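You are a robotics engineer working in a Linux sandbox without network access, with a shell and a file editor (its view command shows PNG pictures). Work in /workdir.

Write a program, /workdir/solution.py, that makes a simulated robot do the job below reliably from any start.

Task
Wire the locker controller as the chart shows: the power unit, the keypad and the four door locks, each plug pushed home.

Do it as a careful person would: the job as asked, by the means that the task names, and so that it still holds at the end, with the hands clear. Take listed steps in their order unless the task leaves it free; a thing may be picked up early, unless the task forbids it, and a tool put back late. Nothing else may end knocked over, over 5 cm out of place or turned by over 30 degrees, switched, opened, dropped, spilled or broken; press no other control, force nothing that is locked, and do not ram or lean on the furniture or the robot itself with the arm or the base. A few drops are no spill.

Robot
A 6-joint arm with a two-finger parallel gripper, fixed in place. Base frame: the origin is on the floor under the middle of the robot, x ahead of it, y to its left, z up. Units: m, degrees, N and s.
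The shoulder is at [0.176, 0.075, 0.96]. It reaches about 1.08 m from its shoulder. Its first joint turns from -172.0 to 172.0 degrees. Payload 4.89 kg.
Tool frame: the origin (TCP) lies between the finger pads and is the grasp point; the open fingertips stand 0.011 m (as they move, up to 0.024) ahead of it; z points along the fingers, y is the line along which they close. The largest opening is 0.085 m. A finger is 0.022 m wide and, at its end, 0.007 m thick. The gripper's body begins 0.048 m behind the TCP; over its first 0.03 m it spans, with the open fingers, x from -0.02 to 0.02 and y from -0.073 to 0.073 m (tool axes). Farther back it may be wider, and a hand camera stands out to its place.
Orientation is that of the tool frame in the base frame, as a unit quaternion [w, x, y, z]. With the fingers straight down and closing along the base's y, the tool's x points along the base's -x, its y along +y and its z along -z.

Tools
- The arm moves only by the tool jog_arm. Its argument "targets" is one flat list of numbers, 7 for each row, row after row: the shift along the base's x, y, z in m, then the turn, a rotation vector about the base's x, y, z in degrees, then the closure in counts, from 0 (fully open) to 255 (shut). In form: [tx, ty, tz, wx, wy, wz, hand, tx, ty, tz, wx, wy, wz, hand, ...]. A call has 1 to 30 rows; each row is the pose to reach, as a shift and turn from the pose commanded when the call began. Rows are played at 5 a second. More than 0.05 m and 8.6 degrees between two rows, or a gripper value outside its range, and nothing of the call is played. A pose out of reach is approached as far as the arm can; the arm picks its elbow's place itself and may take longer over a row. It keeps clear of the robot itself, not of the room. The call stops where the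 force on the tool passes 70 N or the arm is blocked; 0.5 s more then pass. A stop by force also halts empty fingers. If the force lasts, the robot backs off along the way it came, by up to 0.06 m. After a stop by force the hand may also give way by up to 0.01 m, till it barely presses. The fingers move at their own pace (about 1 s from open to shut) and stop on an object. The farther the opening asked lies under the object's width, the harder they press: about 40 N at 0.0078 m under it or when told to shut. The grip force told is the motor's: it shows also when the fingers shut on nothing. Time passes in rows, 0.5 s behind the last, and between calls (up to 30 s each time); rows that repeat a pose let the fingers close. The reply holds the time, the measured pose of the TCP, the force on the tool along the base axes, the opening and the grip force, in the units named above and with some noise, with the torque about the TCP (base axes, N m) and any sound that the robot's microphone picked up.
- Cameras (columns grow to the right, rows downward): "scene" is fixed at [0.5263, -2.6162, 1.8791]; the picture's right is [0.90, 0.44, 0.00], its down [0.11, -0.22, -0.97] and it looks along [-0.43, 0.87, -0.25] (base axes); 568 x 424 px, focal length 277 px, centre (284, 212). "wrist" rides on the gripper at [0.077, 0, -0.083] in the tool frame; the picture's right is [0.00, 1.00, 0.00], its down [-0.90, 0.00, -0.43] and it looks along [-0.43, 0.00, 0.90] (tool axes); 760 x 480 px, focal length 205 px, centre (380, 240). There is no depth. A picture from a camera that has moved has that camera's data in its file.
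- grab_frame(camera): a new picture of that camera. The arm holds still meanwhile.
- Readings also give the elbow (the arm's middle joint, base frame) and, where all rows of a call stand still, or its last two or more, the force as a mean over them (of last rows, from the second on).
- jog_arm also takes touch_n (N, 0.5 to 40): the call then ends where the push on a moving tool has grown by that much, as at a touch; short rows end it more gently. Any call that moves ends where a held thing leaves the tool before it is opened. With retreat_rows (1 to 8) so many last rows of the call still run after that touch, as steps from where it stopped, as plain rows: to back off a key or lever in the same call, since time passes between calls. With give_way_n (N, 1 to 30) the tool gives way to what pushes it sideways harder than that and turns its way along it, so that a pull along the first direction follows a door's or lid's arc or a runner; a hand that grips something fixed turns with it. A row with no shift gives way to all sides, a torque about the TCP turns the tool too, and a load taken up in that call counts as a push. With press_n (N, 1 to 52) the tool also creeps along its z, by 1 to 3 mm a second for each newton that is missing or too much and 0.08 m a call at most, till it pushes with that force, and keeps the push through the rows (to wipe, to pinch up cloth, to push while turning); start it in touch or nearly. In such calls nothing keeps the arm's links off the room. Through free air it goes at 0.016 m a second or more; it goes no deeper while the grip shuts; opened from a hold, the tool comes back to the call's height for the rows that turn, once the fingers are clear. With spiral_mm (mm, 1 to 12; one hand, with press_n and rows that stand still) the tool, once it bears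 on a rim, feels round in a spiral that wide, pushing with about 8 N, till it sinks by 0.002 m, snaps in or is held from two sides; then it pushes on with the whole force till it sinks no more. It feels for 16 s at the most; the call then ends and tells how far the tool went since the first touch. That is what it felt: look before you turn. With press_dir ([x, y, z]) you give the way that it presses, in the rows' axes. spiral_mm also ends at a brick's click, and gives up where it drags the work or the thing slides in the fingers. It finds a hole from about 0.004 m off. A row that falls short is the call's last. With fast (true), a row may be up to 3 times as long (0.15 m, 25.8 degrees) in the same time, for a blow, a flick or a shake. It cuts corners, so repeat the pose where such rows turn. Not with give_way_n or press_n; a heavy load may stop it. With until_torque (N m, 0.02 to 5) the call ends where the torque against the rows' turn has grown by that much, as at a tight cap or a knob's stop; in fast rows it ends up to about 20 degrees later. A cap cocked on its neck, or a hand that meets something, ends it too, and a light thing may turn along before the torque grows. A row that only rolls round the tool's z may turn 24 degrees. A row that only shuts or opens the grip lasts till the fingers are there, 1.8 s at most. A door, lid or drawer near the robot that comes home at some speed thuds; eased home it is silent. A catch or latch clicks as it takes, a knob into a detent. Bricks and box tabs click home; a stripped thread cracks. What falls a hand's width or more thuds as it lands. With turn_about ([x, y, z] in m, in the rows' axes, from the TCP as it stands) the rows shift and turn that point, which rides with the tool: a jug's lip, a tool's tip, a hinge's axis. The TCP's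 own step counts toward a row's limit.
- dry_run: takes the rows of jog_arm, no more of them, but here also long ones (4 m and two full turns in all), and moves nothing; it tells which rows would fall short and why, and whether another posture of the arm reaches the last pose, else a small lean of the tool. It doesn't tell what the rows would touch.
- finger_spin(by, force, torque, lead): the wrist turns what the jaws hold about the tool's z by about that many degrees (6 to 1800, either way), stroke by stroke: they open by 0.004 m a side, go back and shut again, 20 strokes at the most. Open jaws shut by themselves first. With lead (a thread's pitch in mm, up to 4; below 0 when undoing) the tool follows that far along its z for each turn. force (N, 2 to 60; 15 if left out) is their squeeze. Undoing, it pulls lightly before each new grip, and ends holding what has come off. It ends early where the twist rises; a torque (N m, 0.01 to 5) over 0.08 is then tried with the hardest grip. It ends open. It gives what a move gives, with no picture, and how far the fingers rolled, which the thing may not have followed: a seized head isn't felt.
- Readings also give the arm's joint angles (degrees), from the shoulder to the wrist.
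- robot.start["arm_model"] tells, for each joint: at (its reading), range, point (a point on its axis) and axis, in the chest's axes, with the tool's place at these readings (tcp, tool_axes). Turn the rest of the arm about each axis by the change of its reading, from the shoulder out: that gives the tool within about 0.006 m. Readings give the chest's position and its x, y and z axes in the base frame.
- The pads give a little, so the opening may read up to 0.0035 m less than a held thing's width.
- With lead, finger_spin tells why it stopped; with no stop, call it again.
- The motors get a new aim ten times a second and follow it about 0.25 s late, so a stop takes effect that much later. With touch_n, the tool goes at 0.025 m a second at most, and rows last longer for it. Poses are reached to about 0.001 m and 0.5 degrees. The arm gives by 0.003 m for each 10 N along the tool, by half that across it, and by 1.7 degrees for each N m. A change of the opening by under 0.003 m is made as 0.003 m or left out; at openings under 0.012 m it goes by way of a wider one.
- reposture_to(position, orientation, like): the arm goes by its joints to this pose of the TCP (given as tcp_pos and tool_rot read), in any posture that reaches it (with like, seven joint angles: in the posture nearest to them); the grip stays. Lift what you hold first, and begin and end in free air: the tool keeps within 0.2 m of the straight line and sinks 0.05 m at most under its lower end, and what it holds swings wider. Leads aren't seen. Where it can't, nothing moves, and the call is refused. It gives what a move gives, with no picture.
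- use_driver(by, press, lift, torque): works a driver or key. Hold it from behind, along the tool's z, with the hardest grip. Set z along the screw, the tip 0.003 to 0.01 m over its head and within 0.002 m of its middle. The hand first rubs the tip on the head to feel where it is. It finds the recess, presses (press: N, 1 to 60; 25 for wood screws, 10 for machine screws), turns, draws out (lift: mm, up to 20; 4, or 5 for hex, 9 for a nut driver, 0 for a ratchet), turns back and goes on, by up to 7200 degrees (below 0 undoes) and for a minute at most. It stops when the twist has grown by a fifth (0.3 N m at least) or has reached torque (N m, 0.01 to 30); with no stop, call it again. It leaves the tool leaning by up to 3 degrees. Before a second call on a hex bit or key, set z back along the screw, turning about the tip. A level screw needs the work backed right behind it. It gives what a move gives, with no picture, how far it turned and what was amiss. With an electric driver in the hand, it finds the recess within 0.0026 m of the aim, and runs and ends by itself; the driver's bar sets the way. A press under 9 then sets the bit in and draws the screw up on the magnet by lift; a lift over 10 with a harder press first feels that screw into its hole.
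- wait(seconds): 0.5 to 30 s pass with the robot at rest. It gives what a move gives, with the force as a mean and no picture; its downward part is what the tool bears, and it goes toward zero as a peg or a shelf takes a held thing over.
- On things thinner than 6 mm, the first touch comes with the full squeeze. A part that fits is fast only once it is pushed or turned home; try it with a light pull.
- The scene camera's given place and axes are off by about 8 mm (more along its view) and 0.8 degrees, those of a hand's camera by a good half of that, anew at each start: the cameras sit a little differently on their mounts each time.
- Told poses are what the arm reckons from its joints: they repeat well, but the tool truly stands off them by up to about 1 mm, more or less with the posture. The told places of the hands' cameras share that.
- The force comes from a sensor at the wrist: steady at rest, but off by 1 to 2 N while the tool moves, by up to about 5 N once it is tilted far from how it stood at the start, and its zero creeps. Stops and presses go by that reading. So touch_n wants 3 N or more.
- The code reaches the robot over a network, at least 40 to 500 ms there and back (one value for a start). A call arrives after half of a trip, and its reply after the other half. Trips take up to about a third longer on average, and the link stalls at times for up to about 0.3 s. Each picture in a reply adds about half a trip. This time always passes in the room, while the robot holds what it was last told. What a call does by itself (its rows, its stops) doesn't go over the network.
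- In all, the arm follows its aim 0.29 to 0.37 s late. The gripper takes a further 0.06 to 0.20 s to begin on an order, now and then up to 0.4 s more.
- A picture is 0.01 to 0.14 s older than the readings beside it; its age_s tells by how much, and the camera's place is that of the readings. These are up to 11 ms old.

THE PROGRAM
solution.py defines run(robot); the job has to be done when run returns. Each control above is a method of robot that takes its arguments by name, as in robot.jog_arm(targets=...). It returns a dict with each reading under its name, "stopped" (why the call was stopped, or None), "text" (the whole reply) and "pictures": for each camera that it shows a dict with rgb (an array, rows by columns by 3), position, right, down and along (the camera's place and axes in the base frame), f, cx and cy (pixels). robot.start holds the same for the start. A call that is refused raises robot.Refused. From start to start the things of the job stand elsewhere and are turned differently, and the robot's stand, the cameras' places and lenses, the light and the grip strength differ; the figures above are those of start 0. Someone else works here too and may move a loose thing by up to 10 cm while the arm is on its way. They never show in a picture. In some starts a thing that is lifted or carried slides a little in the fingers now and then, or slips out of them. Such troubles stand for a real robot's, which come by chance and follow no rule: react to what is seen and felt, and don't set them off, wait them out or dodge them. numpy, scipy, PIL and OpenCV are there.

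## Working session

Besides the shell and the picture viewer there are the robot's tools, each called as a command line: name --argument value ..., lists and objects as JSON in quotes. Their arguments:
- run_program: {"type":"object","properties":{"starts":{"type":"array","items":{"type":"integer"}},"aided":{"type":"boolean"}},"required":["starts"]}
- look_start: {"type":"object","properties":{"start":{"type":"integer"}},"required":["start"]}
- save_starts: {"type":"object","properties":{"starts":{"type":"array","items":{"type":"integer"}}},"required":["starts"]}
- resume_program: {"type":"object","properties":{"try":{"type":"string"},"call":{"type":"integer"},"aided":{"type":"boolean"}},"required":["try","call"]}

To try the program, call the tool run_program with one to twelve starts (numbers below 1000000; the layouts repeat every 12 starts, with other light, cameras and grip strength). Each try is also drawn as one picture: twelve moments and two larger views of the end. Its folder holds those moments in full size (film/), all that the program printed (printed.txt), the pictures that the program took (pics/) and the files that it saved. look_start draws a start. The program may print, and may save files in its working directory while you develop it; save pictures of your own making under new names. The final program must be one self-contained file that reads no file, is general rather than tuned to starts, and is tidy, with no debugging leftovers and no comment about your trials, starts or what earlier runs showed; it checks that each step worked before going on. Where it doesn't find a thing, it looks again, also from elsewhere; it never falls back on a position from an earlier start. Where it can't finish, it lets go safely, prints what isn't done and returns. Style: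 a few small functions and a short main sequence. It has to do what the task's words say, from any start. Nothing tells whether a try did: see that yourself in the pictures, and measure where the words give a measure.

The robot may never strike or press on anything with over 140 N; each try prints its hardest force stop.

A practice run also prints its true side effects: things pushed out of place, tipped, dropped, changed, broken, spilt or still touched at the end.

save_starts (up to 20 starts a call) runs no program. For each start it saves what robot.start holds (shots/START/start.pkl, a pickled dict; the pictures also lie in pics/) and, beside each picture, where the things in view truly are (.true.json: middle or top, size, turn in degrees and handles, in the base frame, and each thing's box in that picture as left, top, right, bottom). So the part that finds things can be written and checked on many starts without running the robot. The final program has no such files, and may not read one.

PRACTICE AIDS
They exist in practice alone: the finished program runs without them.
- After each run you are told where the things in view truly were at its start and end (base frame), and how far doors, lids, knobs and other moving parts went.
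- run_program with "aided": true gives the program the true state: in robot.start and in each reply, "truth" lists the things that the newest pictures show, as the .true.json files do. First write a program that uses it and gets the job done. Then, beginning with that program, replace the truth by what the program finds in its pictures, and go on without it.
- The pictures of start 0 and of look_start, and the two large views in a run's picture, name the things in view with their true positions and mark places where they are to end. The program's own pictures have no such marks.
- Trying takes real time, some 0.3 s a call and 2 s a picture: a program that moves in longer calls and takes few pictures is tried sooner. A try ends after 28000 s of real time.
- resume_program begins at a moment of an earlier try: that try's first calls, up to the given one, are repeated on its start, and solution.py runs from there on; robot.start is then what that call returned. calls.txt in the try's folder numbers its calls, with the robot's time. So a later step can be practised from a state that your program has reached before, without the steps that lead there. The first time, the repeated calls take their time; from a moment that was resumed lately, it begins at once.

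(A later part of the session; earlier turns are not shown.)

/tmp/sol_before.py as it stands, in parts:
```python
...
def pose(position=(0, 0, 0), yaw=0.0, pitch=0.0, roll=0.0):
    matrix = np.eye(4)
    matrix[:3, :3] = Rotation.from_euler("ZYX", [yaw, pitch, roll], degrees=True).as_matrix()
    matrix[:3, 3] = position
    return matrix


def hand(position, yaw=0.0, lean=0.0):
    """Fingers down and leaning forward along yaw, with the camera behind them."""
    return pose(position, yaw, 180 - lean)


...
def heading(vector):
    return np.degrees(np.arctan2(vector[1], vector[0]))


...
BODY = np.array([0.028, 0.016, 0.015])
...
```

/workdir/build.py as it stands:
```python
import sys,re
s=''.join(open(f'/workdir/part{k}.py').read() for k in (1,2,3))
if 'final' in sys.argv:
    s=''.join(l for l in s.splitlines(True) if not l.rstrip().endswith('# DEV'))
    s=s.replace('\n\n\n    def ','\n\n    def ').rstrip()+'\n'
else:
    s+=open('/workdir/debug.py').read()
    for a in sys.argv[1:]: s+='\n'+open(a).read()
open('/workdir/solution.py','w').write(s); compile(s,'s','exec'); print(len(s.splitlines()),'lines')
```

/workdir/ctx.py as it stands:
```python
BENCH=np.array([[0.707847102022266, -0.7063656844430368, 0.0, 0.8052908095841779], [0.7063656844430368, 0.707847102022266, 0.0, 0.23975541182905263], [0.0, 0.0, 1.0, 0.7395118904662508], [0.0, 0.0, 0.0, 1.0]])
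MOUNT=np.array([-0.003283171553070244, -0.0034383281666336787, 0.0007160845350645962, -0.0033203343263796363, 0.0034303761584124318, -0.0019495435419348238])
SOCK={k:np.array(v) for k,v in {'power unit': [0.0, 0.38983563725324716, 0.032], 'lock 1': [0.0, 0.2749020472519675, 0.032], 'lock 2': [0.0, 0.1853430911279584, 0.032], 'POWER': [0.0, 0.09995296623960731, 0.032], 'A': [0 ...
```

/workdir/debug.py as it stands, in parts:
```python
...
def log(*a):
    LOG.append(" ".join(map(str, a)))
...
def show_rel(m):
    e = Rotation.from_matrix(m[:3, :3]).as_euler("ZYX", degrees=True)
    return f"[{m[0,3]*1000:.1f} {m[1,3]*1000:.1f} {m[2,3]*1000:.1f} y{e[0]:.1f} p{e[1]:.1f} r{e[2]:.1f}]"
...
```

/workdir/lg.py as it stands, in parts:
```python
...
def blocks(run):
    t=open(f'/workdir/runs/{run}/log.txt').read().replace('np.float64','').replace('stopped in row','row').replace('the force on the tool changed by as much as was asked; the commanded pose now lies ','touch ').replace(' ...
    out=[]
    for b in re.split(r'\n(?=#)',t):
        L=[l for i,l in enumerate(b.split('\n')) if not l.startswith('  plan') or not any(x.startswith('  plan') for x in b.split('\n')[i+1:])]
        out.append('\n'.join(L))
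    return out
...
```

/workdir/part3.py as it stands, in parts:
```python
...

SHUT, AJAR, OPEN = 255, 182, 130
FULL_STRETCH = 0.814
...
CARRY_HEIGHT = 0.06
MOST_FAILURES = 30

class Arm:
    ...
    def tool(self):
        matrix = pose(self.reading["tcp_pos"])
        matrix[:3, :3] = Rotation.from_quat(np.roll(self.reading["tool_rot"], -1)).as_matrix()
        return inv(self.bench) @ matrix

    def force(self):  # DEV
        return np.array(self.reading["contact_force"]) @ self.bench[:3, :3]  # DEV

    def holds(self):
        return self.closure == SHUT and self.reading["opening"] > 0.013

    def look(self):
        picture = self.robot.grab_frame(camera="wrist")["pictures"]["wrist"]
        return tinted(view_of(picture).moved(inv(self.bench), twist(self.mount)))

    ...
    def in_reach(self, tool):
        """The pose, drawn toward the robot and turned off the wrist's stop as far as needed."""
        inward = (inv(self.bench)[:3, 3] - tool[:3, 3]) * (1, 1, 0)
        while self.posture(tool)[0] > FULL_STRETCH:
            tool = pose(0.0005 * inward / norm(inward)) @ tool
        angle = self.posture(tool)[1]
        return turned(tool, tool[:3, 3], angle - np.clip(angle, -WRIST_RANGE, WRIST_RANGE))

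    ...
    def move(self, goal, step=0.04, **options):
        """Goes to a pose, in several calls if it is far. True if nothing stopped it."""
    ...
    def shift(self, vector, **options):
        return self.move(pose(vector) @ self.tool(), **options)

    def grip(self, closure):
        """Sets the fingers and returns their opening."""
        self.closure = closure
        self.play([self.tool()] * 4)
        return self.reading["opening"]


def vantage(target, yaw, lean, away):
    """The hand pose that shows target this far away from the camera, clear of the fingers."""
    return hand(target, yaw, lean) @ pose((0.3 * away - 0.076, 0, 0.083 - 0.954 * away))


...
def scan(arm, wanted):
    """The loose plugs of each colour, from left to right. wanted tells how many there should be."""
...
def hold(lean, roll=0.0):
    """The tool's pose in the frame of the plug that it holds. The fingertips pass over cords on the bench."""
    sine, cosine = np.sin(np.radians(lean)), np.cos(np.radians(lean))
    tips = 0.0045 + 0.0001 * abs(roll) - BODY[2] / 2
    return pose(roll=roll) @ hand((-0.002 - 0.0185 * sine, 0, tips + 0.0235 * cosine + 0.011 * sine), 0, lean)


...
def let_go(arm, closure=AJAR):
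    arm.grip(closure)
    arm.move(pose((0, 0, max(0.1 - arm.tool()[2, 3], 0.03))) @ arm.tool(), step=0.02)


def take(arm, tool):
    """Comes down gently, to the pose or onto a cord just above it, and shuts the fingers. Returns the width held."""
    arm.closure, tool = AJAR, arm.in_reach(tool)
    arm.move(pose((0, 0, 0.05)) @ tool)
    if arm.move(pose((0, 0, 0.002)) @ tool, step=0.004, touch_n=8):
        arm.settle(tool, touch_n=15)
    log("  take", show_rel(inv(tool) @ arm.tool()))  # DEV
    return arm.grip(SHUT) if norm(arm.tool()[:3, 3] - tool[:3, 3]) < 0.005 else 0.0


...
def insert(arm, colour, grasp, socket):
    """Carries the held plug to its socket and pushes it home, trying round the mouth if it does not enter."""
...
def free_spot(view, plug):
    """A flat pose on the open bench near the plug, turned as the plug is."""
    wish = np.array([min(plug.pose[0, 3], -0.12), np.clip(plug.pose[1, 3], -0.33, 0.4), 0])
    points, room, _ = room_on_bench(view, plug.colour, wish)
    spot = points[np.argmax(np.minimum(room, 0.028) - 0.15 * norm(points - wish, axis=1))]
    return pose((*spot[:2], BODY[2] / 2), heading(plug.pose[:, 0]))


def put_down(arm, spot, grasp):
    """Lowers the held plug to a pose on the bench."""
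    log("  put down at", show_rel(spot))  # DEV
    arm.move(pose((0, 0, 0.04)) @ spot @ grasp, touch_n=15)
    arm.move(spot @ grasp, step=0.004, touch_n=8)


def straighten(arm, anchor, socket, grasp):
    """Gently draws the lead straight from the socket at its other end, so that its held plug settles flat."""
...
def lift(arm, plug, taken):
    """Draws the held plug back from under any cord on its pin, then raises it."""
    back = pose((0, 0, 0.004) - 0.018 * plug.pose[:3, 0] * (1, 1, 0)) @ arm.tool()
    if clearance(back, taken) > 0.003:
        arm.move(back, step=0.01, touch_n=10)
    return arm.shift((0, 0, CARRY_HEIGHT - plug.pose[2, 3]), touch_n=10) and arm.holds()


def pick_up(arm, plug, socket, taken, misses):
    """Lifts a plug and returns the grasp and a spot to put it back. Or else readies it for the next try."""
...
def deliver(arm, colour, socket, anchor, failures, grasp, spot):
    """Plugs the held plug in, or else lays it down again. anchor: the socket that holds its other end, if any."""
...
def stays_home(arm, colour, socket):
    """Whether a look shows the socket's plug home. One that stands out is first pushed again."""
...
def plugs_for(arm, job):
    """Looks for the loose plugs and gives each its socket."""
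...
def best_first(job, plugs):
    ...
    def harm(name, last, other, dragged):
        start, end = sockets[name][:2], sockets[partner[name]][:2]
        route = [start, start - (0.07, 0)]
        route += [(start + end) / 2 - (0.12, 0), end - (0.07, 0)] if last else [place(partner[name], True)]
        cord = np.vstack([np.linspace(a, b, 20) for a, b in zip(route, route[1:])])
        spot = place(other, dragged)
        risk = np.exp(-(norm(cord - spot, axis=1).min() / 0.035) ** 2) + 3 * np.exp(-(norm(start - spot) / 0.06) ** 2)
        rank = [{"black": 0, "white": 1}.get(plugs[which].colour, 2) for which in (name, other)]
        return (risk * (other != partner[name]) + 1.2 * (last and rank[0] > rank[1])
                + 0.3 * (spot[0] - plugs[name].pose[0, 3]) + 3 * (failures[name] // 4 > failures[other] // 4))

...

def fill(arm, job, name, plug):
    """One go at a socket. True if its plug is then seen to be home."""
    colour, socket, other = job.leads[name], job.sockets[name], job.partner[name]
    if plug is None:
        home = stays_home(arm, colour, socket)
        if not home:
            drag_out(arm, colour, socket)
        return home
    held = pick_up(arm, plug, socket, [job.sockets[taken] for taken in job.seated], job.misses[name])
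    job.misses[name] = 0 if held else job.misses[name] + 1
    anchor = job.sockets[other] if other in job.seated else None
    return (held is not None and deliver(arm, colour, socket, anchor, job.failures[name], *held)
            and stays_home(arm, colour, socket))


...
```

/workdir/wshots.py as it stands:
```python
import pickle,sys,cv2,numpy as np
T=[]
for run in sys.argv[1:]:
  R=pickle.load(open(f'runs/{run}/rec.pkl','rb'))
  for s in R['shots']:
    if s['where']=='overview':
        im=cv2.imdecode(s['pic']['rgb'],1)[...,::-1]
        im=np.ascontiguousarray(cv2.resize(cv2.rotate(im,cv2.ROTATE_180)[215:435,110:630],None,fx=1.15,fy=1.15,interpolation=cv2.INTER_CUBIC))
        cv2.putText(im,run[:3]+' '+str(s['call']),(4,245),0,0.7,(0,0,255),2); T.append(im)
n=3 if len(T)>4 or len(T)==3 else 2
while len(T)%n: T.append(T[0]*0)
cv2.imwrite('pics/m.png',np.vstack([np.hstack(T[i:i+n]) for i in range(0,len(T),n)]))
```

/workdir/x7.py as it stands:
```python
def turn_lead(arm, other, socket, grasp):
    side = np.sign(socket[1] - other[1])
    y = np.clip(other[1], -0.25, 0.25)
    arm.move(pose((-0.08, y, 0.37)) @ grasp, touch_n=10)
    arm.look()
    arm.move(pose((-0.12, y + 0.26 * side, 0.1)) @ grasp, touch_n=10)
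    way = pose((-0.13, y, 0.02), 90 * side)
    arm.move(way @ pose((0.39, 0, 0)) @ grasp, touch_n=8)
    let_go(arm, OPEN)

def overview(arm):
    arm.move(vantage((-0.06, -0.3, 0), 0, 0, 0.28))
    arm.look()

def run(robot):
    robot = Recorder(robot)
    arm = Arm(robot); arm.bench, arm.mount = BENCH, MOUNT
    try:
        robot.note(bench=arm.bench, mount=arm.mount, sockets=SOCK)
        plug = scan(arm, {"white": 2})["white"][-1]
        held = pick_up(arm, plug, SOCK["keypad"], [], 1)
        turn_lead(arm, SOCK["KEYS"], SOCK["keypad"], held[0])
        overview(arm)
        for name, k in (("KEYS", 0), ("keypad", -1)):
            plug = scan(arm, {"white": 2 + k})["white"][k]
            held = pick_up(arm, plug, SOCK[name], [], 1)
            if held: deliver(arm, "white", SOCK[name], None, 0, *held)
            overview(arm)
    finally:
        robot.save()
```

resume_program --try "036_start73107" --call 90 --aided true

```text
start 73107: the program ran to its end; ended at 365 s after 78 calls; force stops 0; side effects: none; picture: runs/042_start73107/film.png
truly, at the start (base frame, m): black lead middle [0.607, 0.348, 0.743]; black plug middle [0.498, 0.497, 0.747], turned 36.0 degrees; red lead middle [0.536, 0.273, 0.743]; red plug middle [0.426, 0.425, 0.747], turned 35.0 degrees; red plug middle [0.643, 0.119, 0.747], turned -145.0 degrees; yellow lead middle [0.465, 0.325, 0.743]; yellow plug middle [0.373, 0.488, 0.747], turned 31.0 degrees; yellow plug middle [0.566, 0.167, 0.747], turned -149.0 degrees; blue lead middle [0.883, -0.107, 0.743]; blue plug middle [0.79, 0.056, 0.747], turned 29.0 degrees; blue plug middle [0.973, -0.271, 0.747], turned -151.0 degrees
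truly, at the end (base frame, m): black lead middle [0.607, 0.348, 0.743]; black plug middle [0.715, 0.196, 0.747], turned -144.0 degrees; white lead middle [0.909, -0.088, 0.757]; white plug middle [0.778, 0.041, 0.748], turned 66.0 degrees; white plug middle [1.055, -0.195, 0.752], turned 154.0 degrees; red lead middle [0.536, 0.273, 0.743]; red plug middle [0.643, 0.119, 0.747], turned -145.0 degrees; green lead middle [0.887, -0.039, 0.743]; green plug middle [0.798, 0.122, 0.747], turned 26.0 degrees; green plug middle [1.007, -0.179, 0.747], turned -132.0 degrees; blue lead middle [0.881, -0.108, 0.743]; blue plug middle [0.791, 0.056, 0.747], turned 27.0 degrees; blue plug middle [0.973, -0.271, 0.747], turned -151.0 degrees
failures 0
```

```bash
cd /workdir && cut -c1-130 runs/042_start73107/log.txt | grep -v "take\|plan\|look\|sockets\|support\|push.*  22" | sed 's/ p0.0 r0.0//'; python3 wshots.py 042_start73107
```

```text
  both white(-32,-373,-37d s0.76) [-31.8 -372.9 0.0 y-37.2] 0.0 truth [0.4 0.7 1.0 y9 t90]
  width 0.0148 [0.6 0.1 2.9]
  lifted 0.0148
  both white(-160,-121,89d s0.85) [-160.3 -121.1 0.0 y89.4] 0.0 truth [0.2 -0.6 1.0 y107 t90]
   stopped: stopped in row 13: the force on the tool changed by as much as was asked; the commanded pose now lie [-0.8 -0.5  1. ] 
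  width 0.0 [-0.8 -0.5  1. ]
  both white(-160,-122,89d s0.76) [-160.5 -121.6 0.0 y88.8] 0.0 truth [0.7 -0.8 1.0 y22 t90]
   stopped: stopped in row 14: the force on the tool changed by as much as was asked; the commanded pose now lie [-3.7 -0.6  2.5] 
  width 0.0 [-3.7 -0.6  2.5]
```

View /workdir/pics/m.png

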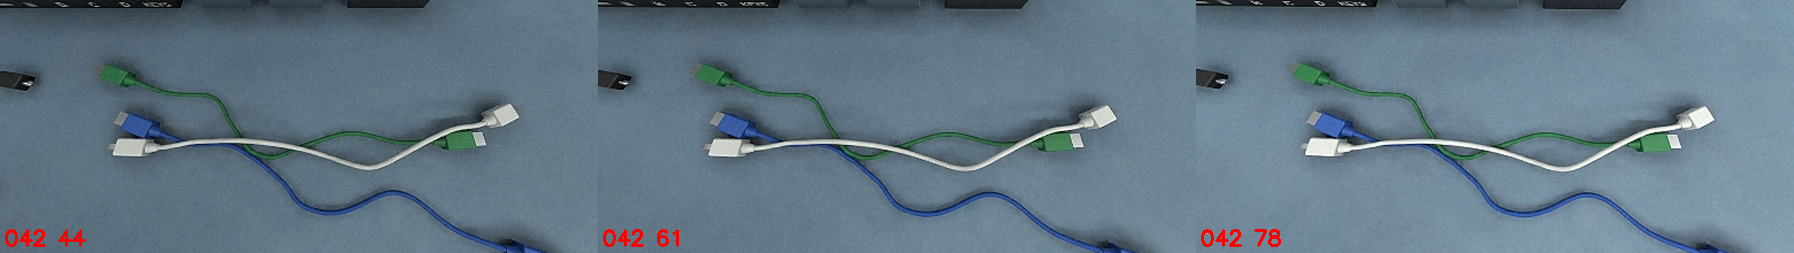

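```bash
cd /workdir && python3 - <<'EOF'
s=open('x7.py').read()
a=s.index('def turn_lead'); b=s.index('def overview')
s=s[:a]+'''def turn_lead(arm, other, socket, grasp):
    side = np.sign(socket[1] - other[1])
    way = pose((-0.08, np.clip(other[1], -0.25, 0.25), 0), 90 * side)
    for along, height, roll in ((0, 0.37, 80), (0.25, 0.16, 80), (0.36, 0.02, 0)):
        arm.move(way @ pose((along, 0, height), roll=-side * roll) @ grasp, touch_n=12)
        log("  at", show_rel(arm.tool() @ inv(grasp)), arm.force().round(1))
    let_go(arm, OPEN)

'''+s[b:]
s=s.replace('scan(arm, {"white": 2 + k})','scan(arm, {"white": 2 - home})').replace('if held: deliver','if held: home = deliver').replace('        for name, k in','        home = 0\n        for name, k in')
open('x7.py','w').write(s)
EOF
python3 build.py ctx.py x7.py
```

```text
1075 lines
```

resume_program --try "036_start73107" --call 90 --aided true

```text
start 73107: the program ran to its end; ended at 449 s after 118 calls; force stops 0; side effects: none; picture: runs/043_start73107/film.png
truly, at the start (base frame, m): black lead middle [0.607, 0.348, 0.743]; black plug middle [0.498, 0.497, 0.747], turned 36.0 degrees; red lead middle [0.536, 0.273, 0.743]; red plug middle [0.426, 0.425, 0.747], turned 35.0 degrees; red plug middle [0.643, 0.119, 0.747], turned -145.0 degrees; yellow lead middle [0.465, 0.325, 0.743]; yellow plug middle [0.373, 0.488, 0.747], turned 31.0 degrees; yellow plug middle [0.566, 0.167, 0.747], turned -149.0 degrees; blue lead middle [0.883, -0.107, 0.743]; blue plug middle [0.79, 0.056, 0.747], turned 29.0 degrees; blue plug middle [0.973, -0.271, 0.747], turned -151.0 degrees
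truly, at the end (base frame, m): black lead middle [0.607, 0.348, 0.743]; black plug middle [0.715, 0.196, 0.747], turned -144.0 degrees; white lead middle [0.855, -0.029, 0.754]; white plug middle [0.788, 0.13, 0.748], turned 19.0 degrees; white plug middle [0.993, -0.12, 0.748], turned 151.0 degrees; red lead middle [0.536, 0.273, 0.743]; red plug middle [0.643, 0.119, 0.747], turned -145.0 degrees; green lead middle [0.894, -0.05, 0.743]; green plug middle [0.815, 0.115, 0.747], turned 20.0 degrees; green plug middle [1.014, -0.187, 0.747], turned -131.0 degrees; blue lead middle [0.882, -0.108, 0.743]; blue plug middle [0.79, 0.056, 0.747], turned 29.0 degrees; blue plug middle [0.973, -0.271, 0.747], turned -151.0 degrees
failures 0
```

```bash
cd /workdir && cut -c1-130 runs/043_start73107/log.txt | grep -v "take\|plan\|look\|sockets\|support\|push.*  22" | sed 's/ p0.0 r0.0//'; python3 wshots.py 043_start73107
```

```text
  both white(-32,-373,-37d s0.75) [-31.8 -372.6 0.0 y-37.3] 0.0 truth [0.6 0.5 1.0 y9 t90]
  width 0.0148 [0.6 0.4 3. ]
  lifted 0.0148
  at [-79.8 -99.7 369.6 y-90.0 p0.0 r79.9] [-0.5 -0.6  2.6]
  at [-80.6 -350.6 159.9 y-90.0 p0.0 r79.9] [-0.4  0.1  3.3]
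  at [-79.4 -459.8 19.5 y-90.0 p-0.1 r-0.1] [-0.1  0.1 -1. ]
  both white(-102,-89,90d s0.84) [-102.4 -88.7 0.0 y90.1] 0.0 truth [0.3 -0.6 1.0 y89 t89]
   stopped: stopped in row 13: the force on the tool changed by as much as was asked; the commanded pose now lie [-1.3 -0.5  1.8] 
  width 0.0 [-1.3 -0.5  1.8]
  both white(-79,-451,-101d s0.81) [-79.4 -450.5 0.8 y-101.2 p3.1 r0.0] 0.0 truth [-0.8 0.4 1.2 y-90 t86]
  width 0.0148 [-0.1 -0.  -1.3]
  lifted 0.0148
  standoff 0 0.0152 truth [0.7 0.1 1.6 y-27 t90] [  0.782 -63.8  ]
  put down at [-120.0 -380.0 7.5 y-101.2]
```

View /workdir/pics/m.png

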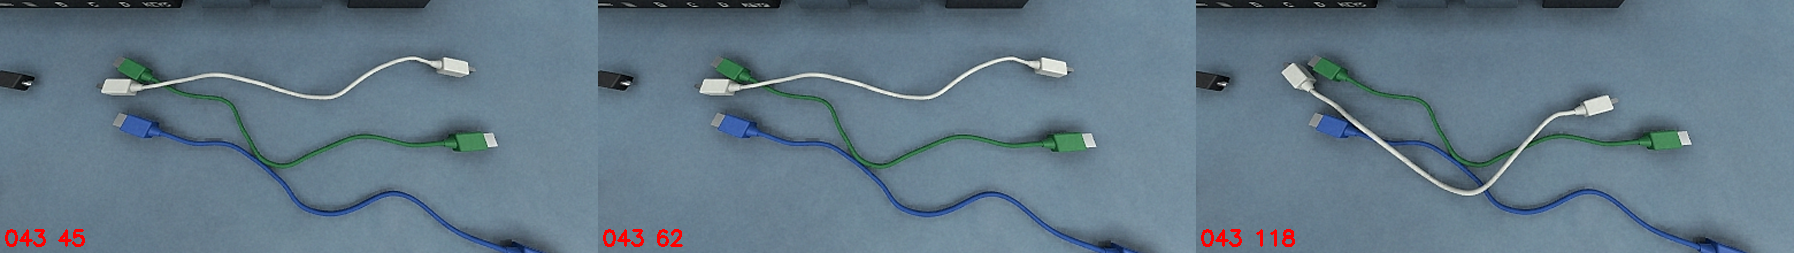

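```bash
cd /workdir && python3 - <<'EOF'
s=open('x7.py').read()
a=s.index('def turn_lead'); b=s.index('def overview')
s=s[:a]+'''def turn_lead(arm, other, socket, grasp):
    side = np.sign(socket[1] - other[1])
    way = pose((-0.14, np.clip(other[1], -0.25, 0.25) - 0.04 * side, 0), 90 * side)
    for along, height, roll in ((0, 0.37, 80), (0.25, 0.16, 80), (0.36, 0.06, 70)):
        arm.move(way @ pose((along, 0, height), roll=-side * roll) @ hold(10), touch_n=12)
        log("  at", show_rel(arm.tool() @ inv(grasp)), arm.force().round(1))
    arm.grip(OPEN)
    arm.move(way @ pose((0.39, 0, 0.06)) @ hold(10))
    let_go(arm, OPEN)

'''+s[b:]
open('x7.py','w').write(s)
EOF
python3 build.py ctx.py x7.py
```

```text
1077 lines
```

resume_program --try "036_start73107" --call 90 --aided true

```text
start 73107: the program ran to its end; ended at 419 s after 100 calls; force stops 0; side effects: none; picture: runs/044_start73107/film.png
truly, at the start (base frame, m): black lead middle [0.607, 0.348, 0.743]; black plug middle [0.498, 0.497, 0.747], turned 36.0 degrees; red lead middle [0.536, 0.273, 0.743]; red plug middle [0.426, 0.425, 0.747], turned 35.0 degrees; red plug middle [0.643, 0.119, 0.747], turned -145.0 degrees; yellow lead middle [0.465, 0.325, 0.743]; yellow plug middle [0.373, 0.488, 0.747], turned 31.0 degrees; yellow plug middle [0.566, 0.167, 0.747], turned -149.0 degrees; blue lead middle [0.883, -0.107, 0.743]; blue plug middle [0.79, 0.056, 0.747], turned 29.0 degrees; blue plug middle [0.973, -0.271, 0.747], turned -151.0 degrees
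truly, at the end (base frame, m): black lead middle [0.607, 0.348, 0.743]; black plug middle [0.715, 0.196, 0.747], turned -144.0 degrees; white lead middle [0.931, 0.016, 0.764]; white plug middle [0.867, 0.159, 0.772], turned 136.0 degrees; white plug middle [1.072, -0.046, 0.772], turned 135.0 degrees; red lead middle [0.536, 0.273, 0.743]; red plug middle [0.643, 0.119, 0.747], turned -145.0 degrees; green lead middle [0.887, -0.039, 0.743]; green plug middle [0.797, 0.122, 0.747], turned 27.0 degrees; green plug middle [1.007, -0.179, 0.747], turned -131.0 degrees; blue lead middle [0.882, -0.108, 0.743]; blue plug middle [0.79, 0.056, 0.747], turned 29.0 degrees; blue plug middle [0.973, -0.271, 0.747], turned -151.0 degrees
failures 0
```

```bash
cd /workdir && cut -c1-130 runs/044_start73107/log.txt | grep -v "take\|plan\|look\|sockets\|support\|push.*  22" | sed 's/ p0.0 r0.0//'; python3 wshots.py 044_start73107
```

```text
  both white(-32,-373,-37d s0.75) [-32.1 -372.6 0.0 y-37.3] 0.0 truth [0.8 0.6 1.0 y9 t90]
  width 0.0148 [0.6 0.4 3. ]
  lifted 0.0148
  at [-136.7 -54.6 369.6 y-54.6 p5.7 r81.8] [-0.5  0.1  5.1]
  at [-135.4 -304.5 158.6 y-54.4 p6.1 r82.2] [-1.   0.1  5.8]
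  at [-136.4 -415.3 58.8 y-55.5 p11.7 r73.5] [-0.1  0.6  5.4]
  both white(-173,-70,89d s0.89) [-172.7 -70.3 0.0 y89.4] 0.0 truth [-0.5 -0.9 -0.0 y180 t90]
  width 0.0159 [-1.4 -0.4  0.8]
  lifted 0.0159
  standoff 0 0.0159 truth [1.2 0.4 0.7 y-180 t90] [  0.661 -45.92 ]
  push [0.3 -0.6 -0.4 y-0.2 p0.9 r-0.0] [-4.1  0.7  1.4]  snap 22
  push [0.4 -0.5 -0.6 y-0.1 p0.8 r0.1] [-4.5  0.7  1.3]  32
  both white(-138,-384,-64d s0.77) [-137.9 -384.0 2.2 y-63.8 p9.2 r0.0] 0.0 truth [0.4 0.5 0.7 y180 t81]
  width 0.0159 [0.4 0.2 1.3]
  lifted 0.0159
  standoff 0 0.0159 truth [1.2 0.2 0.3 y-180 t90] [  0.785 -64.339]
  push [0.2 -0.9 0.2 y-0.3 p0.7 r0.5] [-1.7 -2.   3.6]  snap 22
  push [0.3 -0.8 0.1 y-0.4 p0.8 r0.6] [-2.2 -1.9  4.6]  32
```

View /workdir/pics/m.png

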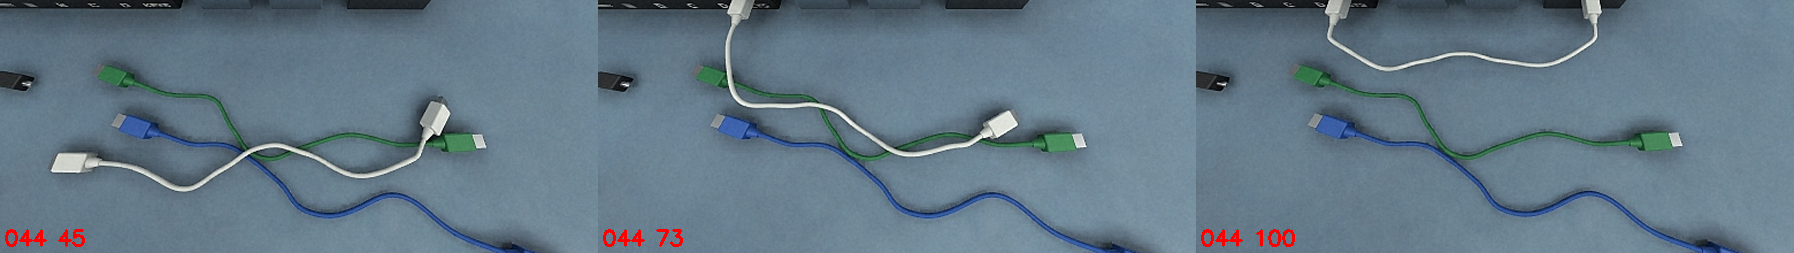

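```bash
cd /workdir && ls runs | tail -8 && diff part3_v9.py part3.py | cut -c1-170; cat x7.py | head -12; sed -n '/^def put_down/,/^def stays_home/p' part3.py
```

```text
037_start73100
038_start207
039_start207
040_start73107
041_start73107
042_start73107
043_start73107
044_start73107
242c242
<     """The tool's pose in the plug's frame that best suits both taking the plug and pushing it home."""
---
>     """The hand's lean and roll that best suit both taking the plug and pushing it home."""
248,250c248,250
<         options.append((1e4 * trouble + strain + 0.3 * abs(roll) + 0.02 * abs(lean - 10), hold(lean, roll)))
<     log("  plan", round(min(options, key=lambda option: option[0])[0], 1), show_rel(min(options, key=lambda option: option[0])[1] @ hand((0, 0, 0))))  # DEV
<     return min(options, key=lambda option: option[0])[1]
---
>         options.append((1e4 * trouble + strain + 0.3 * abs(roll) + 0.02 * abs(lean - 10), lean, roll))
>     log("  plan", np.round(min(options), 1))  # DEV
>     return min(options)[1:]
256c256
<         hover = pose((0, 0, 0.06)) @ plug.pose @ plan_grasp(arm, plug, socket, taken)
---
>         hover = pose((0, 0, 0.06)) @ plug.pose @ hold(*plan_grasp(arm, plug, socket, taken))
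389,390c389,390
<     grasp = plan_grasp(arm, plug, socket, taken)
<     tool = plug.pose @ grasp
---
>     lean, roll = plan_grasp(arm, plug, socket, taken)
>     tool = plug.pose @ hold(lean, roll)
397c397
<     grasp = inv(plug.pose) @ pose((0, 0, arm.tool()[2, 3] - tool[2, 3])) @ tool
---
>     grasp = pose((0, 0, arm.tool()[2, 3] - tool[2, 3])) @ hold(lean)  # The pads roll the plug square with themselves.
423c423
<         grasp = plan_grasp(arm, Plug(colour, seat(socket, gap), 1), socket, [socket + (0, 1, 0)])
---
>         grasp = hold(*plan_grasp(arm, Plug(colour, seat(socket, gap), 1), socket, []))
def turn_lead(arm, other, socket, grasp):
    side = np.sign(socket[1] - other[1])
    way = pose((-0.14, np.clip(other[1], -0.25, 0.25) - 0.04 * side, 0), 90 * side)
    for along, height, roll in ((0, 0.37, 80), (0.25, 0.16, 80), (0.36, 0.06, 70)):
        arm.move(way @ pose((along, 0, height), roll=-side * roll) @ hold(10), touch_n=12)
        log("  at", show_rel(arm.tool() @ inv(grasp)), arm.force().round(1))
    arm.grip(OPEN)
    arm.move(way @ pose((0.39, 0, 0.06)) @ hold(10))
    let_go(arm, OPEN)

def overview(arm):
    arm.move(vantage((-0.06, -0.3, 0), 0, 0, 0.28))
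def put_down(arm, spot, grasp):
    """Lowers the held plug to a pose on the bench."""
    log("  put down at", show_rel(spot))  # DEV
    arm.move(pose((0, 0, 0.04)) @ spot @ grasp, touch_n=15)
    arm.move(spot @ grasp, step=0.004, touch_n=8)


def straighten(arm, anchor, socket, grasp):
    """Gently draws the lead straight from the socket at its other end, so that its held plug settles flat."""
    log("  straighten", arm.reading["opening"])  # DEV
    way = pose(anchor - (0.04, 0, 0), 110 * np.sign(socket[1] - anchor[1]))
    if arm.move(way @ pose((0.28, 0, 0)) @ grasp, touch_n=10):
        arm.move(way @ pose((0.42, 0, 0)) @ grasp, step=0.002, touch_n=3.5)
    arm.move(pose((0, 0, 0.02 - (arm.tool() @ inv(grasp))[2, 3])) @ arm.tool() @ pose((0.005, 0, 0)), touch_n=8)


def drag_out(arm, colour, place):
    """Pulls a plug that is hard to get at into the open, by a free stretch of its cord."""
    arm.move(vantage((np.clip(place[0], -0.14, -0.08), place[1], 0), 0, 0, 0.24))
    cord = free_cord(arm.look(), colour, place)
    log("  drag", colour, cord is not None and show_rel(cord), "call", arm.robot.n)  # DEV
    if cord is None:
        return
    away = (cord[:3, 3] - place) * (1, 1, 0)
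    pull = 0.07 * away / norm(away) - (0.04, 0, 0)
    pull[0] = max(pull[0], -0.25 - cord[0, 3])
    if 0.0005 < take(arm, hand(cord[:3, 3] * (1, 1, 0) + (0, 0, 0.0252), heading(cord[:, 0]))) < 0.007:
        log("  width", arm.reading["opening"], arm.force().round(1))  # DEV
        arm.shift((0, 0, 0.012), touch_n=10)
        arm.shift(pull, step=0.008, touch_n=10)
    let_go(arm)


def lift(arm, plug, taken):
    """Draws the held plug back from under any cord on its pin, then raises it."""
    back = pose((0, 0, 0.004) - 0.018 * plug.pose[:3, 0] * (1, 1, 0)) @ arm.tool()
    if clearance(back, taken) > 0.003:
        arm.move(back, step=0.01, touch_n=10)
    return arm.shift((0, 0, CARRY_HEIGHT - plug.pose[2, 3]), touch_n=10) and arm.holds()


def pick_up(arm, plug, socket, taken, misses):
    """Lifts a plug and returns the grasp and a spot to put it back. Or else readies it for the next try."""
    arm.closure = AJAR
    arm.move(pose((0, 0, 0.12)) @ plug.pose @ hold(10))
    plug, view = close_look(arm, plug, socket, taken) or (plug, None)
    if view is None and misses % 3 != 2:
        return None
    lean, roll = plan_grasp(arm, plug, socket, taken)
    tool = plug.pose @ hold(lean, roll)
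    blocked = clearance(tool, taken) < 0 or arm.posture(tool)[0] > FULL_STRETCH
    if blocked or misses % 3 == 2 or (misses % 3 == 0 and on_top(view, plug.pose, foreign(view, plug.colour)) > 0.1):
        drag_out(arm, plug.colour, plug.pose[:3, 3])
        return None
    width = take(arm, tool)
    log("  width", width, arm.force().round(1))  # DEV
    grasp = pose((0, 0, arm.tool()[2, 3] - tool[2, 3])) @ hold(lean)  # The pads roll the plug square with themselves.
    if 0.014 < width < 0.0185 and lift(arm, plug, taken):
        log("  lifted", arm.reading["opening"])  # DEV
        return grasp, free_spot(view, plug)
    let_go(arm)
    return None


def deliver(arm, colour, socket, anchor, failures, grasp, spot):
    """Plugs the held plug in, or else lays it down again. anchor: the socket that holds its other end, if any."""
    on_its_side = arm.reading["opening"] < (BODY[1] + BODY[2]) / 2
    home = insert(arm, colour, grasp, socket)
    if not home and arm.holds():
        arm.shift((0, 0, max(CARRY_HEIGHT - (arm.tool() @ inv(grasp))[2, 3], 0)), touch_n=15)
        if anchor is not None and (on_its_side or failures % 3 == 2):
            straighten(arm, anchor, socket, grasp)
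        else:
            put_down(arm, spot, grasp)
    let_go(arm, AJAR if home else OPEN)
    return home


def stays_home(arm, colour, socket):
```

```bash
cd /workdir && python3 - <<'EOF'
s=open('part3.py').read()
def rep(a,b):
    global s
    assert s.count(a)==1,(s.count(a),a)
    s=s.replace(a,b)
rep("SHUT, AJAR, OPEN = 255, 182, 130","SHUT, NARROW, AJAR, OPEN = 255, 216, 182, 130")
rep("MOST_FAILURES = 30","MOST_FAILURES = 40")
rep("def take(arm, tool):","def take(arm, tool, closure=AJAR):")
rep("arm.closure, tool = AJAR, arm.in_reach(tool)","arm.closure, tool = closure, arm.in_reach(tool)")
rep('''    if 0.0005 < take(arm, hand(cord[:3, 3] * (1, 1, 0) + (0, 0, 0.0252), heading(cord[:, 0]))) < 0.007:
''','''    tool = hand((*cord[:2, 3], 0.0252), heading(cord[:, 0]))
    if any(0.0005 < take(arm, tool, closure) < 0.007 for closure in (NARROW, AJAR)):
''')
rep('''def straighten(arm, anchor, socket, grasp):
    """Gently draws the lead straight from the socket at its other end, so that its held plug settles flat."""''','''def straighten(arm, anchor, side, grasp):
    """Gently draws the lead straight from the socket for its other end, so that its held plug settles flat."""''')
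rep("110 * np.sign(socket[1] - anchor[1]))","110 * side)")
rep('''def drag_out(arm, colour, place):''','''def roll_over(arm, side):
    """Lifts a loose lead by its held plug and lays it down a quarter turn round. False if it snags."""
    log("  roll over", side)  # DEV
    way = pose((-0.14, 0, 0), 90 * side)
    for along, height, roll in ((-0.18, 0.37, 80), (0.07, 0.16, 80), (0.18, 0.06, 70)):
        if not arm.move(way @ pose((along, 0, height), roll=-side * roll) @ hold(10), touch_n=12):
            return False
    arm.grip(OPEN)
    arm.move(way @ pose((0.21, 0, 0.06)) @ hold(10))
    return True


def drag_out(arm, colour, place):''')
rep('''    if 0.014 < width < 0.0185 and lift(arm, plug, taken):''','''    gripped = 0.014 < width < 0.0185
    if gripped and lift(arm, plug, taken):''')
rep('''        return grasp, free_spot(view, plug)
    let_go(arm)
''','''        return grasp, free_spot(view, plug)
    let_go(arm)
    if not gripped:
        drag_out(arm, plug.colour, plug.pose[:3, 3])
''')
a=s.index('def deliver('); b=s.index('def stays_home(')
s=s[:a]+s[b:]
rep('''def fill(arm, job, name, plug):''','''def deliver(arm, job, name, grasp, spot):
    """Plugs the held plug in, or else lays it down again so that it comes to lie flat."""
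    socket, other = job.sockets[name], job.sockets[job.partner[name]]
    side = np.sign(socket[1] - other[1])
    on_its_side = arm.reading["opening"] < (BODY[1] + BODY[2]) / 2
    home = insert(arm, job.leads[name], grasp, socket)
    if not home and arm.holds():
        arm.shift((0, 0, max(CARRY_HEIGHT - (arm.tool() @ inv(grasp))[2, 3], 0)), touch_n=15)
        if not on_its_side and job.failures[name] % 2 == 0:
            put_down(arm, spot, grasp)
        elif not (on_its_side and job.partner[name] not in job.seated and roll_over(arm, side)):
            straighten(arm, other, side, grasp)
    let_go(arm, AJAR if home else OPEN)
    return home


def fill(arm, job, name, plug):''')
rep("colour, socket, other = job.leads[name], job.sockets[name], job.partner[name]","colour, socket = job.leads[name], job.sockets[name]")
rep('''    anchor = job.sockets[other] if other in job.seated else None
    return (held is not None and deliver(arm, colour, socket, anchor, job.failures[name], *held)
            and stays_home(arm, colour, socket))
''','''    return held is not None and deliver(arm, job, name, *held) and stays_home(arm, colour, socket)
''')
rep("1.2 * (last and rank[0] > rank[1])","2.5 * (last and rank[0] > rank[1])")
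rep("+ 3 * (failures[name] // 4 > failures[other] // 4))","+ 6 * (failures[name] // 4 > failures[other] // 4))")
open('part3.py','w').write(s)
EOF
cat > x8.py <<'EOF'
def overview(arm):
    arm.move(vantage((-0.06, 0, 0), 0, 0, 0.30))
    arm.look()

real_wire = wire
def wire(arm, job):
    """Practice only: first lays two leads on their sides."""
    for name in ("keypad", "power unit"):
        log("# upset", name, "False")
        held = pick_up(arm, plugs_for(arm, job)[name], job.sockets[name], [], 1)
        if held:
            log("  ok", roll_over(arm, np.sign(job.sockets[name][1])), arm.reading["stopped"], show_rel(arm.tool()))
            let_go(arm, OPEN)
        overview(arm)
    real_wire(arm, job)
    overview(arm)
EOF
python3 build.py x8.py
```

```text
1074 lines
```

run_program --starts '[200,201,207,209]' --aided true

```text
start 200: the program ran to its end; ended at 3960 s after 1834 calls; force stops 0; side effects: none; picture: runs/045_start200/film.png
truly, at the start (base frame, m): black lead middle [0.819, -0.228, 0.743]; black plug middle [0.695, -0.366, 0.747], turned 138.0 degrees; white lead middle [0.411, -0.606, 0.743]; white plug middle [0.568, -0.507, 0.747], turned -58.0 degrees; white plug middle [0.253, -0.702, 0.747], turned 122.0 degrees; red lead middle [0.72, -0.297, 0.743]; red plug middle [0.592, -0.435, 0.747], turned 138.0 degrees; yellow lead middle [0.734, -0.114, 0.743]; yellow plug middle [0.871, 0.014, 0.747], turned -47.0 degrees; yellow plug middle [0.596, -0.24, 0.747], turned 133.0 degrees; green lead middle [0.39, -0.474, 0.744]; green plug middle [0.477, -0.307, 0.747], turned -25.0 degrees; green plug middle [0.272, -0.617, 0.747], turned 133.0 degrees; blue lead middle [0.373, -0.436, 0.743]; blue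 plug middle [0.538, -0.347, 0.747], turned -60.0 degrees
truly, at the end (base frame, m): black lead middle [0.749, -0.263, 0.76]; black plug middle [0.895, -0.202, 0.772], turned -135.0 degrees; black plug middle [0.69, -0.407, 0.772], turned -135.0 degrees; white lead middle [0.392, -0.587, 0.752]; white plug middle [0.467, -0.418, 0.748], turned -52.0 degrees; white plug middle [0.344, -0.752, 0.772], turned -139.0 degrees; red lead middle [0.605, -0.382, 0.757]; red plug middle [0.751, -0.348, 0.772], turned -134.0 degrees; red plug middle [0.578, -0.521, 0.772], turned -136.0 degrees; yellow lead middle [0.666, -0.342, 0.773]; yellow plug middle [0.814, -0.285, 0.772], turned -133.0 degrees; yellow plug middle [0.635, -0.464, 0.772], turned -137.0 degrees; green lead middle [0.476, -0.54, 0.769]; green plug middle [0.607, -0.492, 0.772], turned -137.0 degrees; green plug middle [0.426, -0.673, 0.772], turned -137.0 degrees; blue lead middle [0.538, -0.461, 0.761]
failures 40
Not done: no plug is home in KEYS.

start 201: the program ran to its end; ended at 4989 s after 2178 calls; force stops 0; side effects: none; picture: runs/045_start201/film.png
truly, at the start (base frame, m): black lead middle [0.542, 0.259, 0.744]; black plug middle [0.398, 0.375, 0.747], turned 51.0 degrees; black plug middle [0.684, 0.139, 0.747], turned -129.0 degrees; white plug middle [0.726, 0.072, 0.747], turned 49.0 degrees; red lead middle [0.582, 0.206, 0.743]; red plug middle [0.487, 0.368, 0.747], turned 30.0 degrees; yellow lead middle [0.444, 0.239, 0.743]; yellow plug middle [0.295, 0.353, 0.747], turned 52.0 degrees; yellow plug middle [0.592, 0.124, 0.747], turned -128.0 degrees; green plug middle [0.802, 0.035, 0.747], turned 26.0 degrees; blue lead middle [0.771, -0.098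, 0.743]; blue plug middle [0.622, 0.015, 0.747], turned 53.0 degrees
truly, at the end (base frame, m): black lead middle [0.549, 0.256, 0.768]; black plug middle [0.485, 0.399, 0.772], turned 137.0 degrees; black plug middle [0.69, 0.195, 0.772], turned 134.0 degrees; white lead middle [0.751, 0.046, 0.76]; white plug middle [0.828, 0.053, 0.772], turned -52.0 degrees; white plug middle [0.857, 0.038, 0.75], turned 55.0 degrees; red lead middle [0.674, 0.105, 0.762]; red plug middle [0.631, 0.255, 0.772], turned 137.0 degrees; red plug middle [0.751, -0.052, 0.748], turned 69.0 degrees; yellow lead middle [0.602, 0.175, 0.755]; yellow plug middle [0.568, 0.32, 0.772], turned -44.0 degrees; yellow plug middle [0.747, 0.14, 0.772], turned -46.0 degrees; green lead middle [0.812, -0.034, 0.755]; green plug middle [0.776, 0.111, 0.772], turned -43.0 degrees; green plug middle [0.956, -0.069, 0.772], turned -47.0 degrees; blue lead middle [0.747, 0.024, 0.756]
failures 40
Not done: no plug is home in D, keypad.

start 207: the program ran to its end; ended at 6144 s after 2704 calls; force stops 0; side effects: none; picture: runs/045_start207/film.png
truly, at the start (base frame, m): black lead middle [0.607, 0.348, 0.743]; black plug middle [0.498, 0.497, 0.747], turned 36.0 degrees; black plug middle [0.715, 0.196, 0.747], turned -144.0 degrees; white lead middle [0.858, 0.116, 0.743]; white plug middle [0.728, 0.248, 0.747], turned 44.0 degrees; red lead middle [0.536, 0.273, 0.743]; red plug middle [0.426, 0.425, 0.747], turned 35.0 degrees; red plug middle [0.643, 0.119, 0.747], turned -145.0 degrees; yellow lead middle [0.465, 0.325, 0.743]; yellow plug middle [0.373, 0.488, 0.747], turned 31.0 degrees; yellow plug middle [0.566, 0.167, 0.747], turned -149.0 degrees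; green plug middle [0.799, 0.12, 0.747], turned 35.0 degrees; blue lead middle [0.883, -0.107, 0.743]; wiring chart middle [0.887, 0.504, 0.873], turned -34.0 degrees
truly, at the end (base frame, m): black lead middle [0.581, 0.361, 0.758]; black plug middle [0.52, 0.506, 0.772], turned -44.0 degrees; black plug middle [0.725, 0.301, 0.772], turned -45.0 degrees; white lead middle [0.91, -0.01, 0.759]; white plug middle [0.867, 0.158, 0.772], turned 139.0 degrees; white plug middle [0.997, -0.173, 0.748], turned 44.0 degrees; red lead middle [0.696, 0.218, 0.757]; red plug middle [0.666, 0.362, 0.772], turned -45.0 degrees; red plug middle [0.84, 0.189, 0.772], turned -45.0 degrees; yellow lead middle [0.637, 0.28, 0.756]; yellow plug middle [0.603, 0.426, 0.772], turned -44.0 degrees; yellow plug middle [0.783, 0.246, 0.772], turned -45.0 degrees; green lead middle [0.785, 0.129, 0.754]; green plug middle [0.755, 0.274, 0.772], turned -45.0 degrees; green plug middle [0.928, 0.101, 0.772], turned -45.0 degrees; blue lead middle [0.844, 0.069, 0.767]
failures 40
Not done: no plug is home in keypad.

start 209: the program ran to its end; ended at 3212 s after 1753 calls; force stops 0; side effects: none; picture: runs/045_start209/film.png
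truly, at the start (base frame, m): black lead middle [0.577, 0.275, 0.743]; black plug middle [0.434, 0.392, 0.747], turned 50.0 degrees; black plug middle [0.72, 0.155, 0.747], turned -130.0 degrees; white lead middle [0.784, 0.062, 0.743]; white plug middle [0.63, 0.16, 0.747], turned 62.0 degrees; white plug middle [0.934, -0.045, 0.747], turned -125.0 degrees; red lead middle [0.418, 0.283, 0.743]; red plug middle [0.555, 0.156, 0.747], turned -133.0 degrees; yellow lead middle [0.393, 0.217, 0.743]; yellow plug middle [0.267, 0.356, 0.747], turned 42.0 degrees; yellow plug middle [0.517, 0.077, 0.747], turned -138.0 degrees; green lead middle [0.857, -0.027, 0.743]; green plug middle [0.7, 0.067, 0.747], turned 65.0 degrees; green plug middle [1.012, -0.128, 0.747], turned -122.0 degrees; blue lead middle [0.663, -0.018, 0.743]; blue plug middle [0.539, 0.123, 0.747], turned 41.0 degrees
truly, at the end (base frame, m): black lead middle [0.51, 0.361, 0.758]; black plug middle [0.45, 0.506, 0.772], turned -44.0 degrees; black plug middle [0.655, 0.301, 0.772], turned -45.0 degrees; white lead middle [0.857, 0.015, 0.757]; white plug middle [0.796, 0.159, 0.772], turned -43.0 degrees; white plug middle [1.001, -0.046, 0.772], turned -45.0 degrees; red lead middle [0.567, 0.281, 0.756]; red plug middle [0.532, 0.426, 0.772], turned -45.0 degrees; red plug middle [0.712, 0.246, 0.772], turned -46.0 degrees; yellow lead middle [0.624, 0.217, 0.759]; yellow plug middle [0.596, 0.362, 0.772], turned -44.0 degrees; yellow plug middle [0.769, 0.189, 0.773], turned -45.0 degrees; green lead middle [0.802, 0.152, 0.758]; green plug middle [0.741, 0.217, 0.772], turned -45.0 degrees; green plug middle [0.925, 0.026, 0.748], turned -104.0 degrees; blue lead middle [0.713, 0.13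, 0.756]
failures 40
Not done: no plug is home in lock 4.
```

```bash
cd /workdir && ls && wc -l part1.py part2.py part3.py && cat build.py && cat lg.py
```

```text
ba.py
base0.py
build.py
cal.pkl
charts.pkl
chk.py
ctx.py
debug.py
dev.py
ds.py
ev.pkl
ev.py
evp.py
fr.py
kin.py
lg.py
mkctx.py
mont.py
mshots.py
o1.txt
o2.txt
part1.py
part1_v5.py
part2.py
part2_old.py
part2_v2.py
part2_v3.py
part2_v4.py
part2_v9.py
part3.py
part3_v1.py
part3_v3.py
part3_v4.py
part3_v5.py
part3_v6.py
part3_v7.py
part3_v8.py
part3_v9.py
pics
rec.py
runs
shots
so.py
solution.py
solution_023.py
solution_036.py
start0
t1.py
t10.py
t11.py
t12.py
t13.py
t14.py
t15.py
t16.py
t17.py
t18.py
t19.py
t2.py
t20.py
t21.py
t22.py
t23.py
t24.py
t25.py
t3.py
t4.py
t5.py
t6.py
t7.py
t8.py
t9.py
verify.py
verify2.py
verify3.py
verify4.py
wshots.py
x1.py
x2.py
x3.py
x4.py
x5.py
x6.py
x7.py
x8.py
  231 part1.py
  220 part2.py
  567 part3.py
 1018 total
import sys,re
s=''.join(open(f'/workdir/part{k}.py').read() for k in (1,2,3))
if 'final' in sys.argv:
    s=''.join(l for l in s.splitlines(True) if not l.rstrip().endswith('# DEV'))
    s=s.replace('\n\n\n    def ','\n\n    def ').rstrip()+'\n'
else:
    s+=open('/workdir/debug.py').read()
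    for a in sys.argv[1:]: s+='\n'+open(a).read()
open('/workdir/solution.py','w').write(s); compile(s,'s','exec'); print(len(s.splitlines()),'lines')
import sys,re
def blocks(run):
    t=open(f'/workdir/runs/{run}/log.txt').read().replace('np.float64','').replace('stopped in row','row').replace('the force on the tool changed by as much as was asked; the commanded pose now lies ','touch ').replace(' p0.0 r0.0','')
    out=[]
    for b in re.split(r'\n(?=#)',t):
        L=[l for i,l in enumerate(b.split('\n')) if not l.startswith('  plan') or not any(x.startswith('  plan') for x in b.split('\n')[i+1:])]
        out.append('\n'.join(L))
    return out
if __name__=='__main__':
    mode=sys.argv[1]
    for run in sys.argv[2:]:
        print('==',run); B=blocks(run)[1:]
        for b in B:
            odd='FAILED' in b or b.count('  push')>2 or 'heard' in b or 'stopped' in b
            if mode=='a' or mode=='f' and odd: print(b if b is not B[-1] else b.split('  seated?')[0])
            elif mode=='s': print(b.split('\n')[0],'FAILED' if 'FAILED' in b else '')
```

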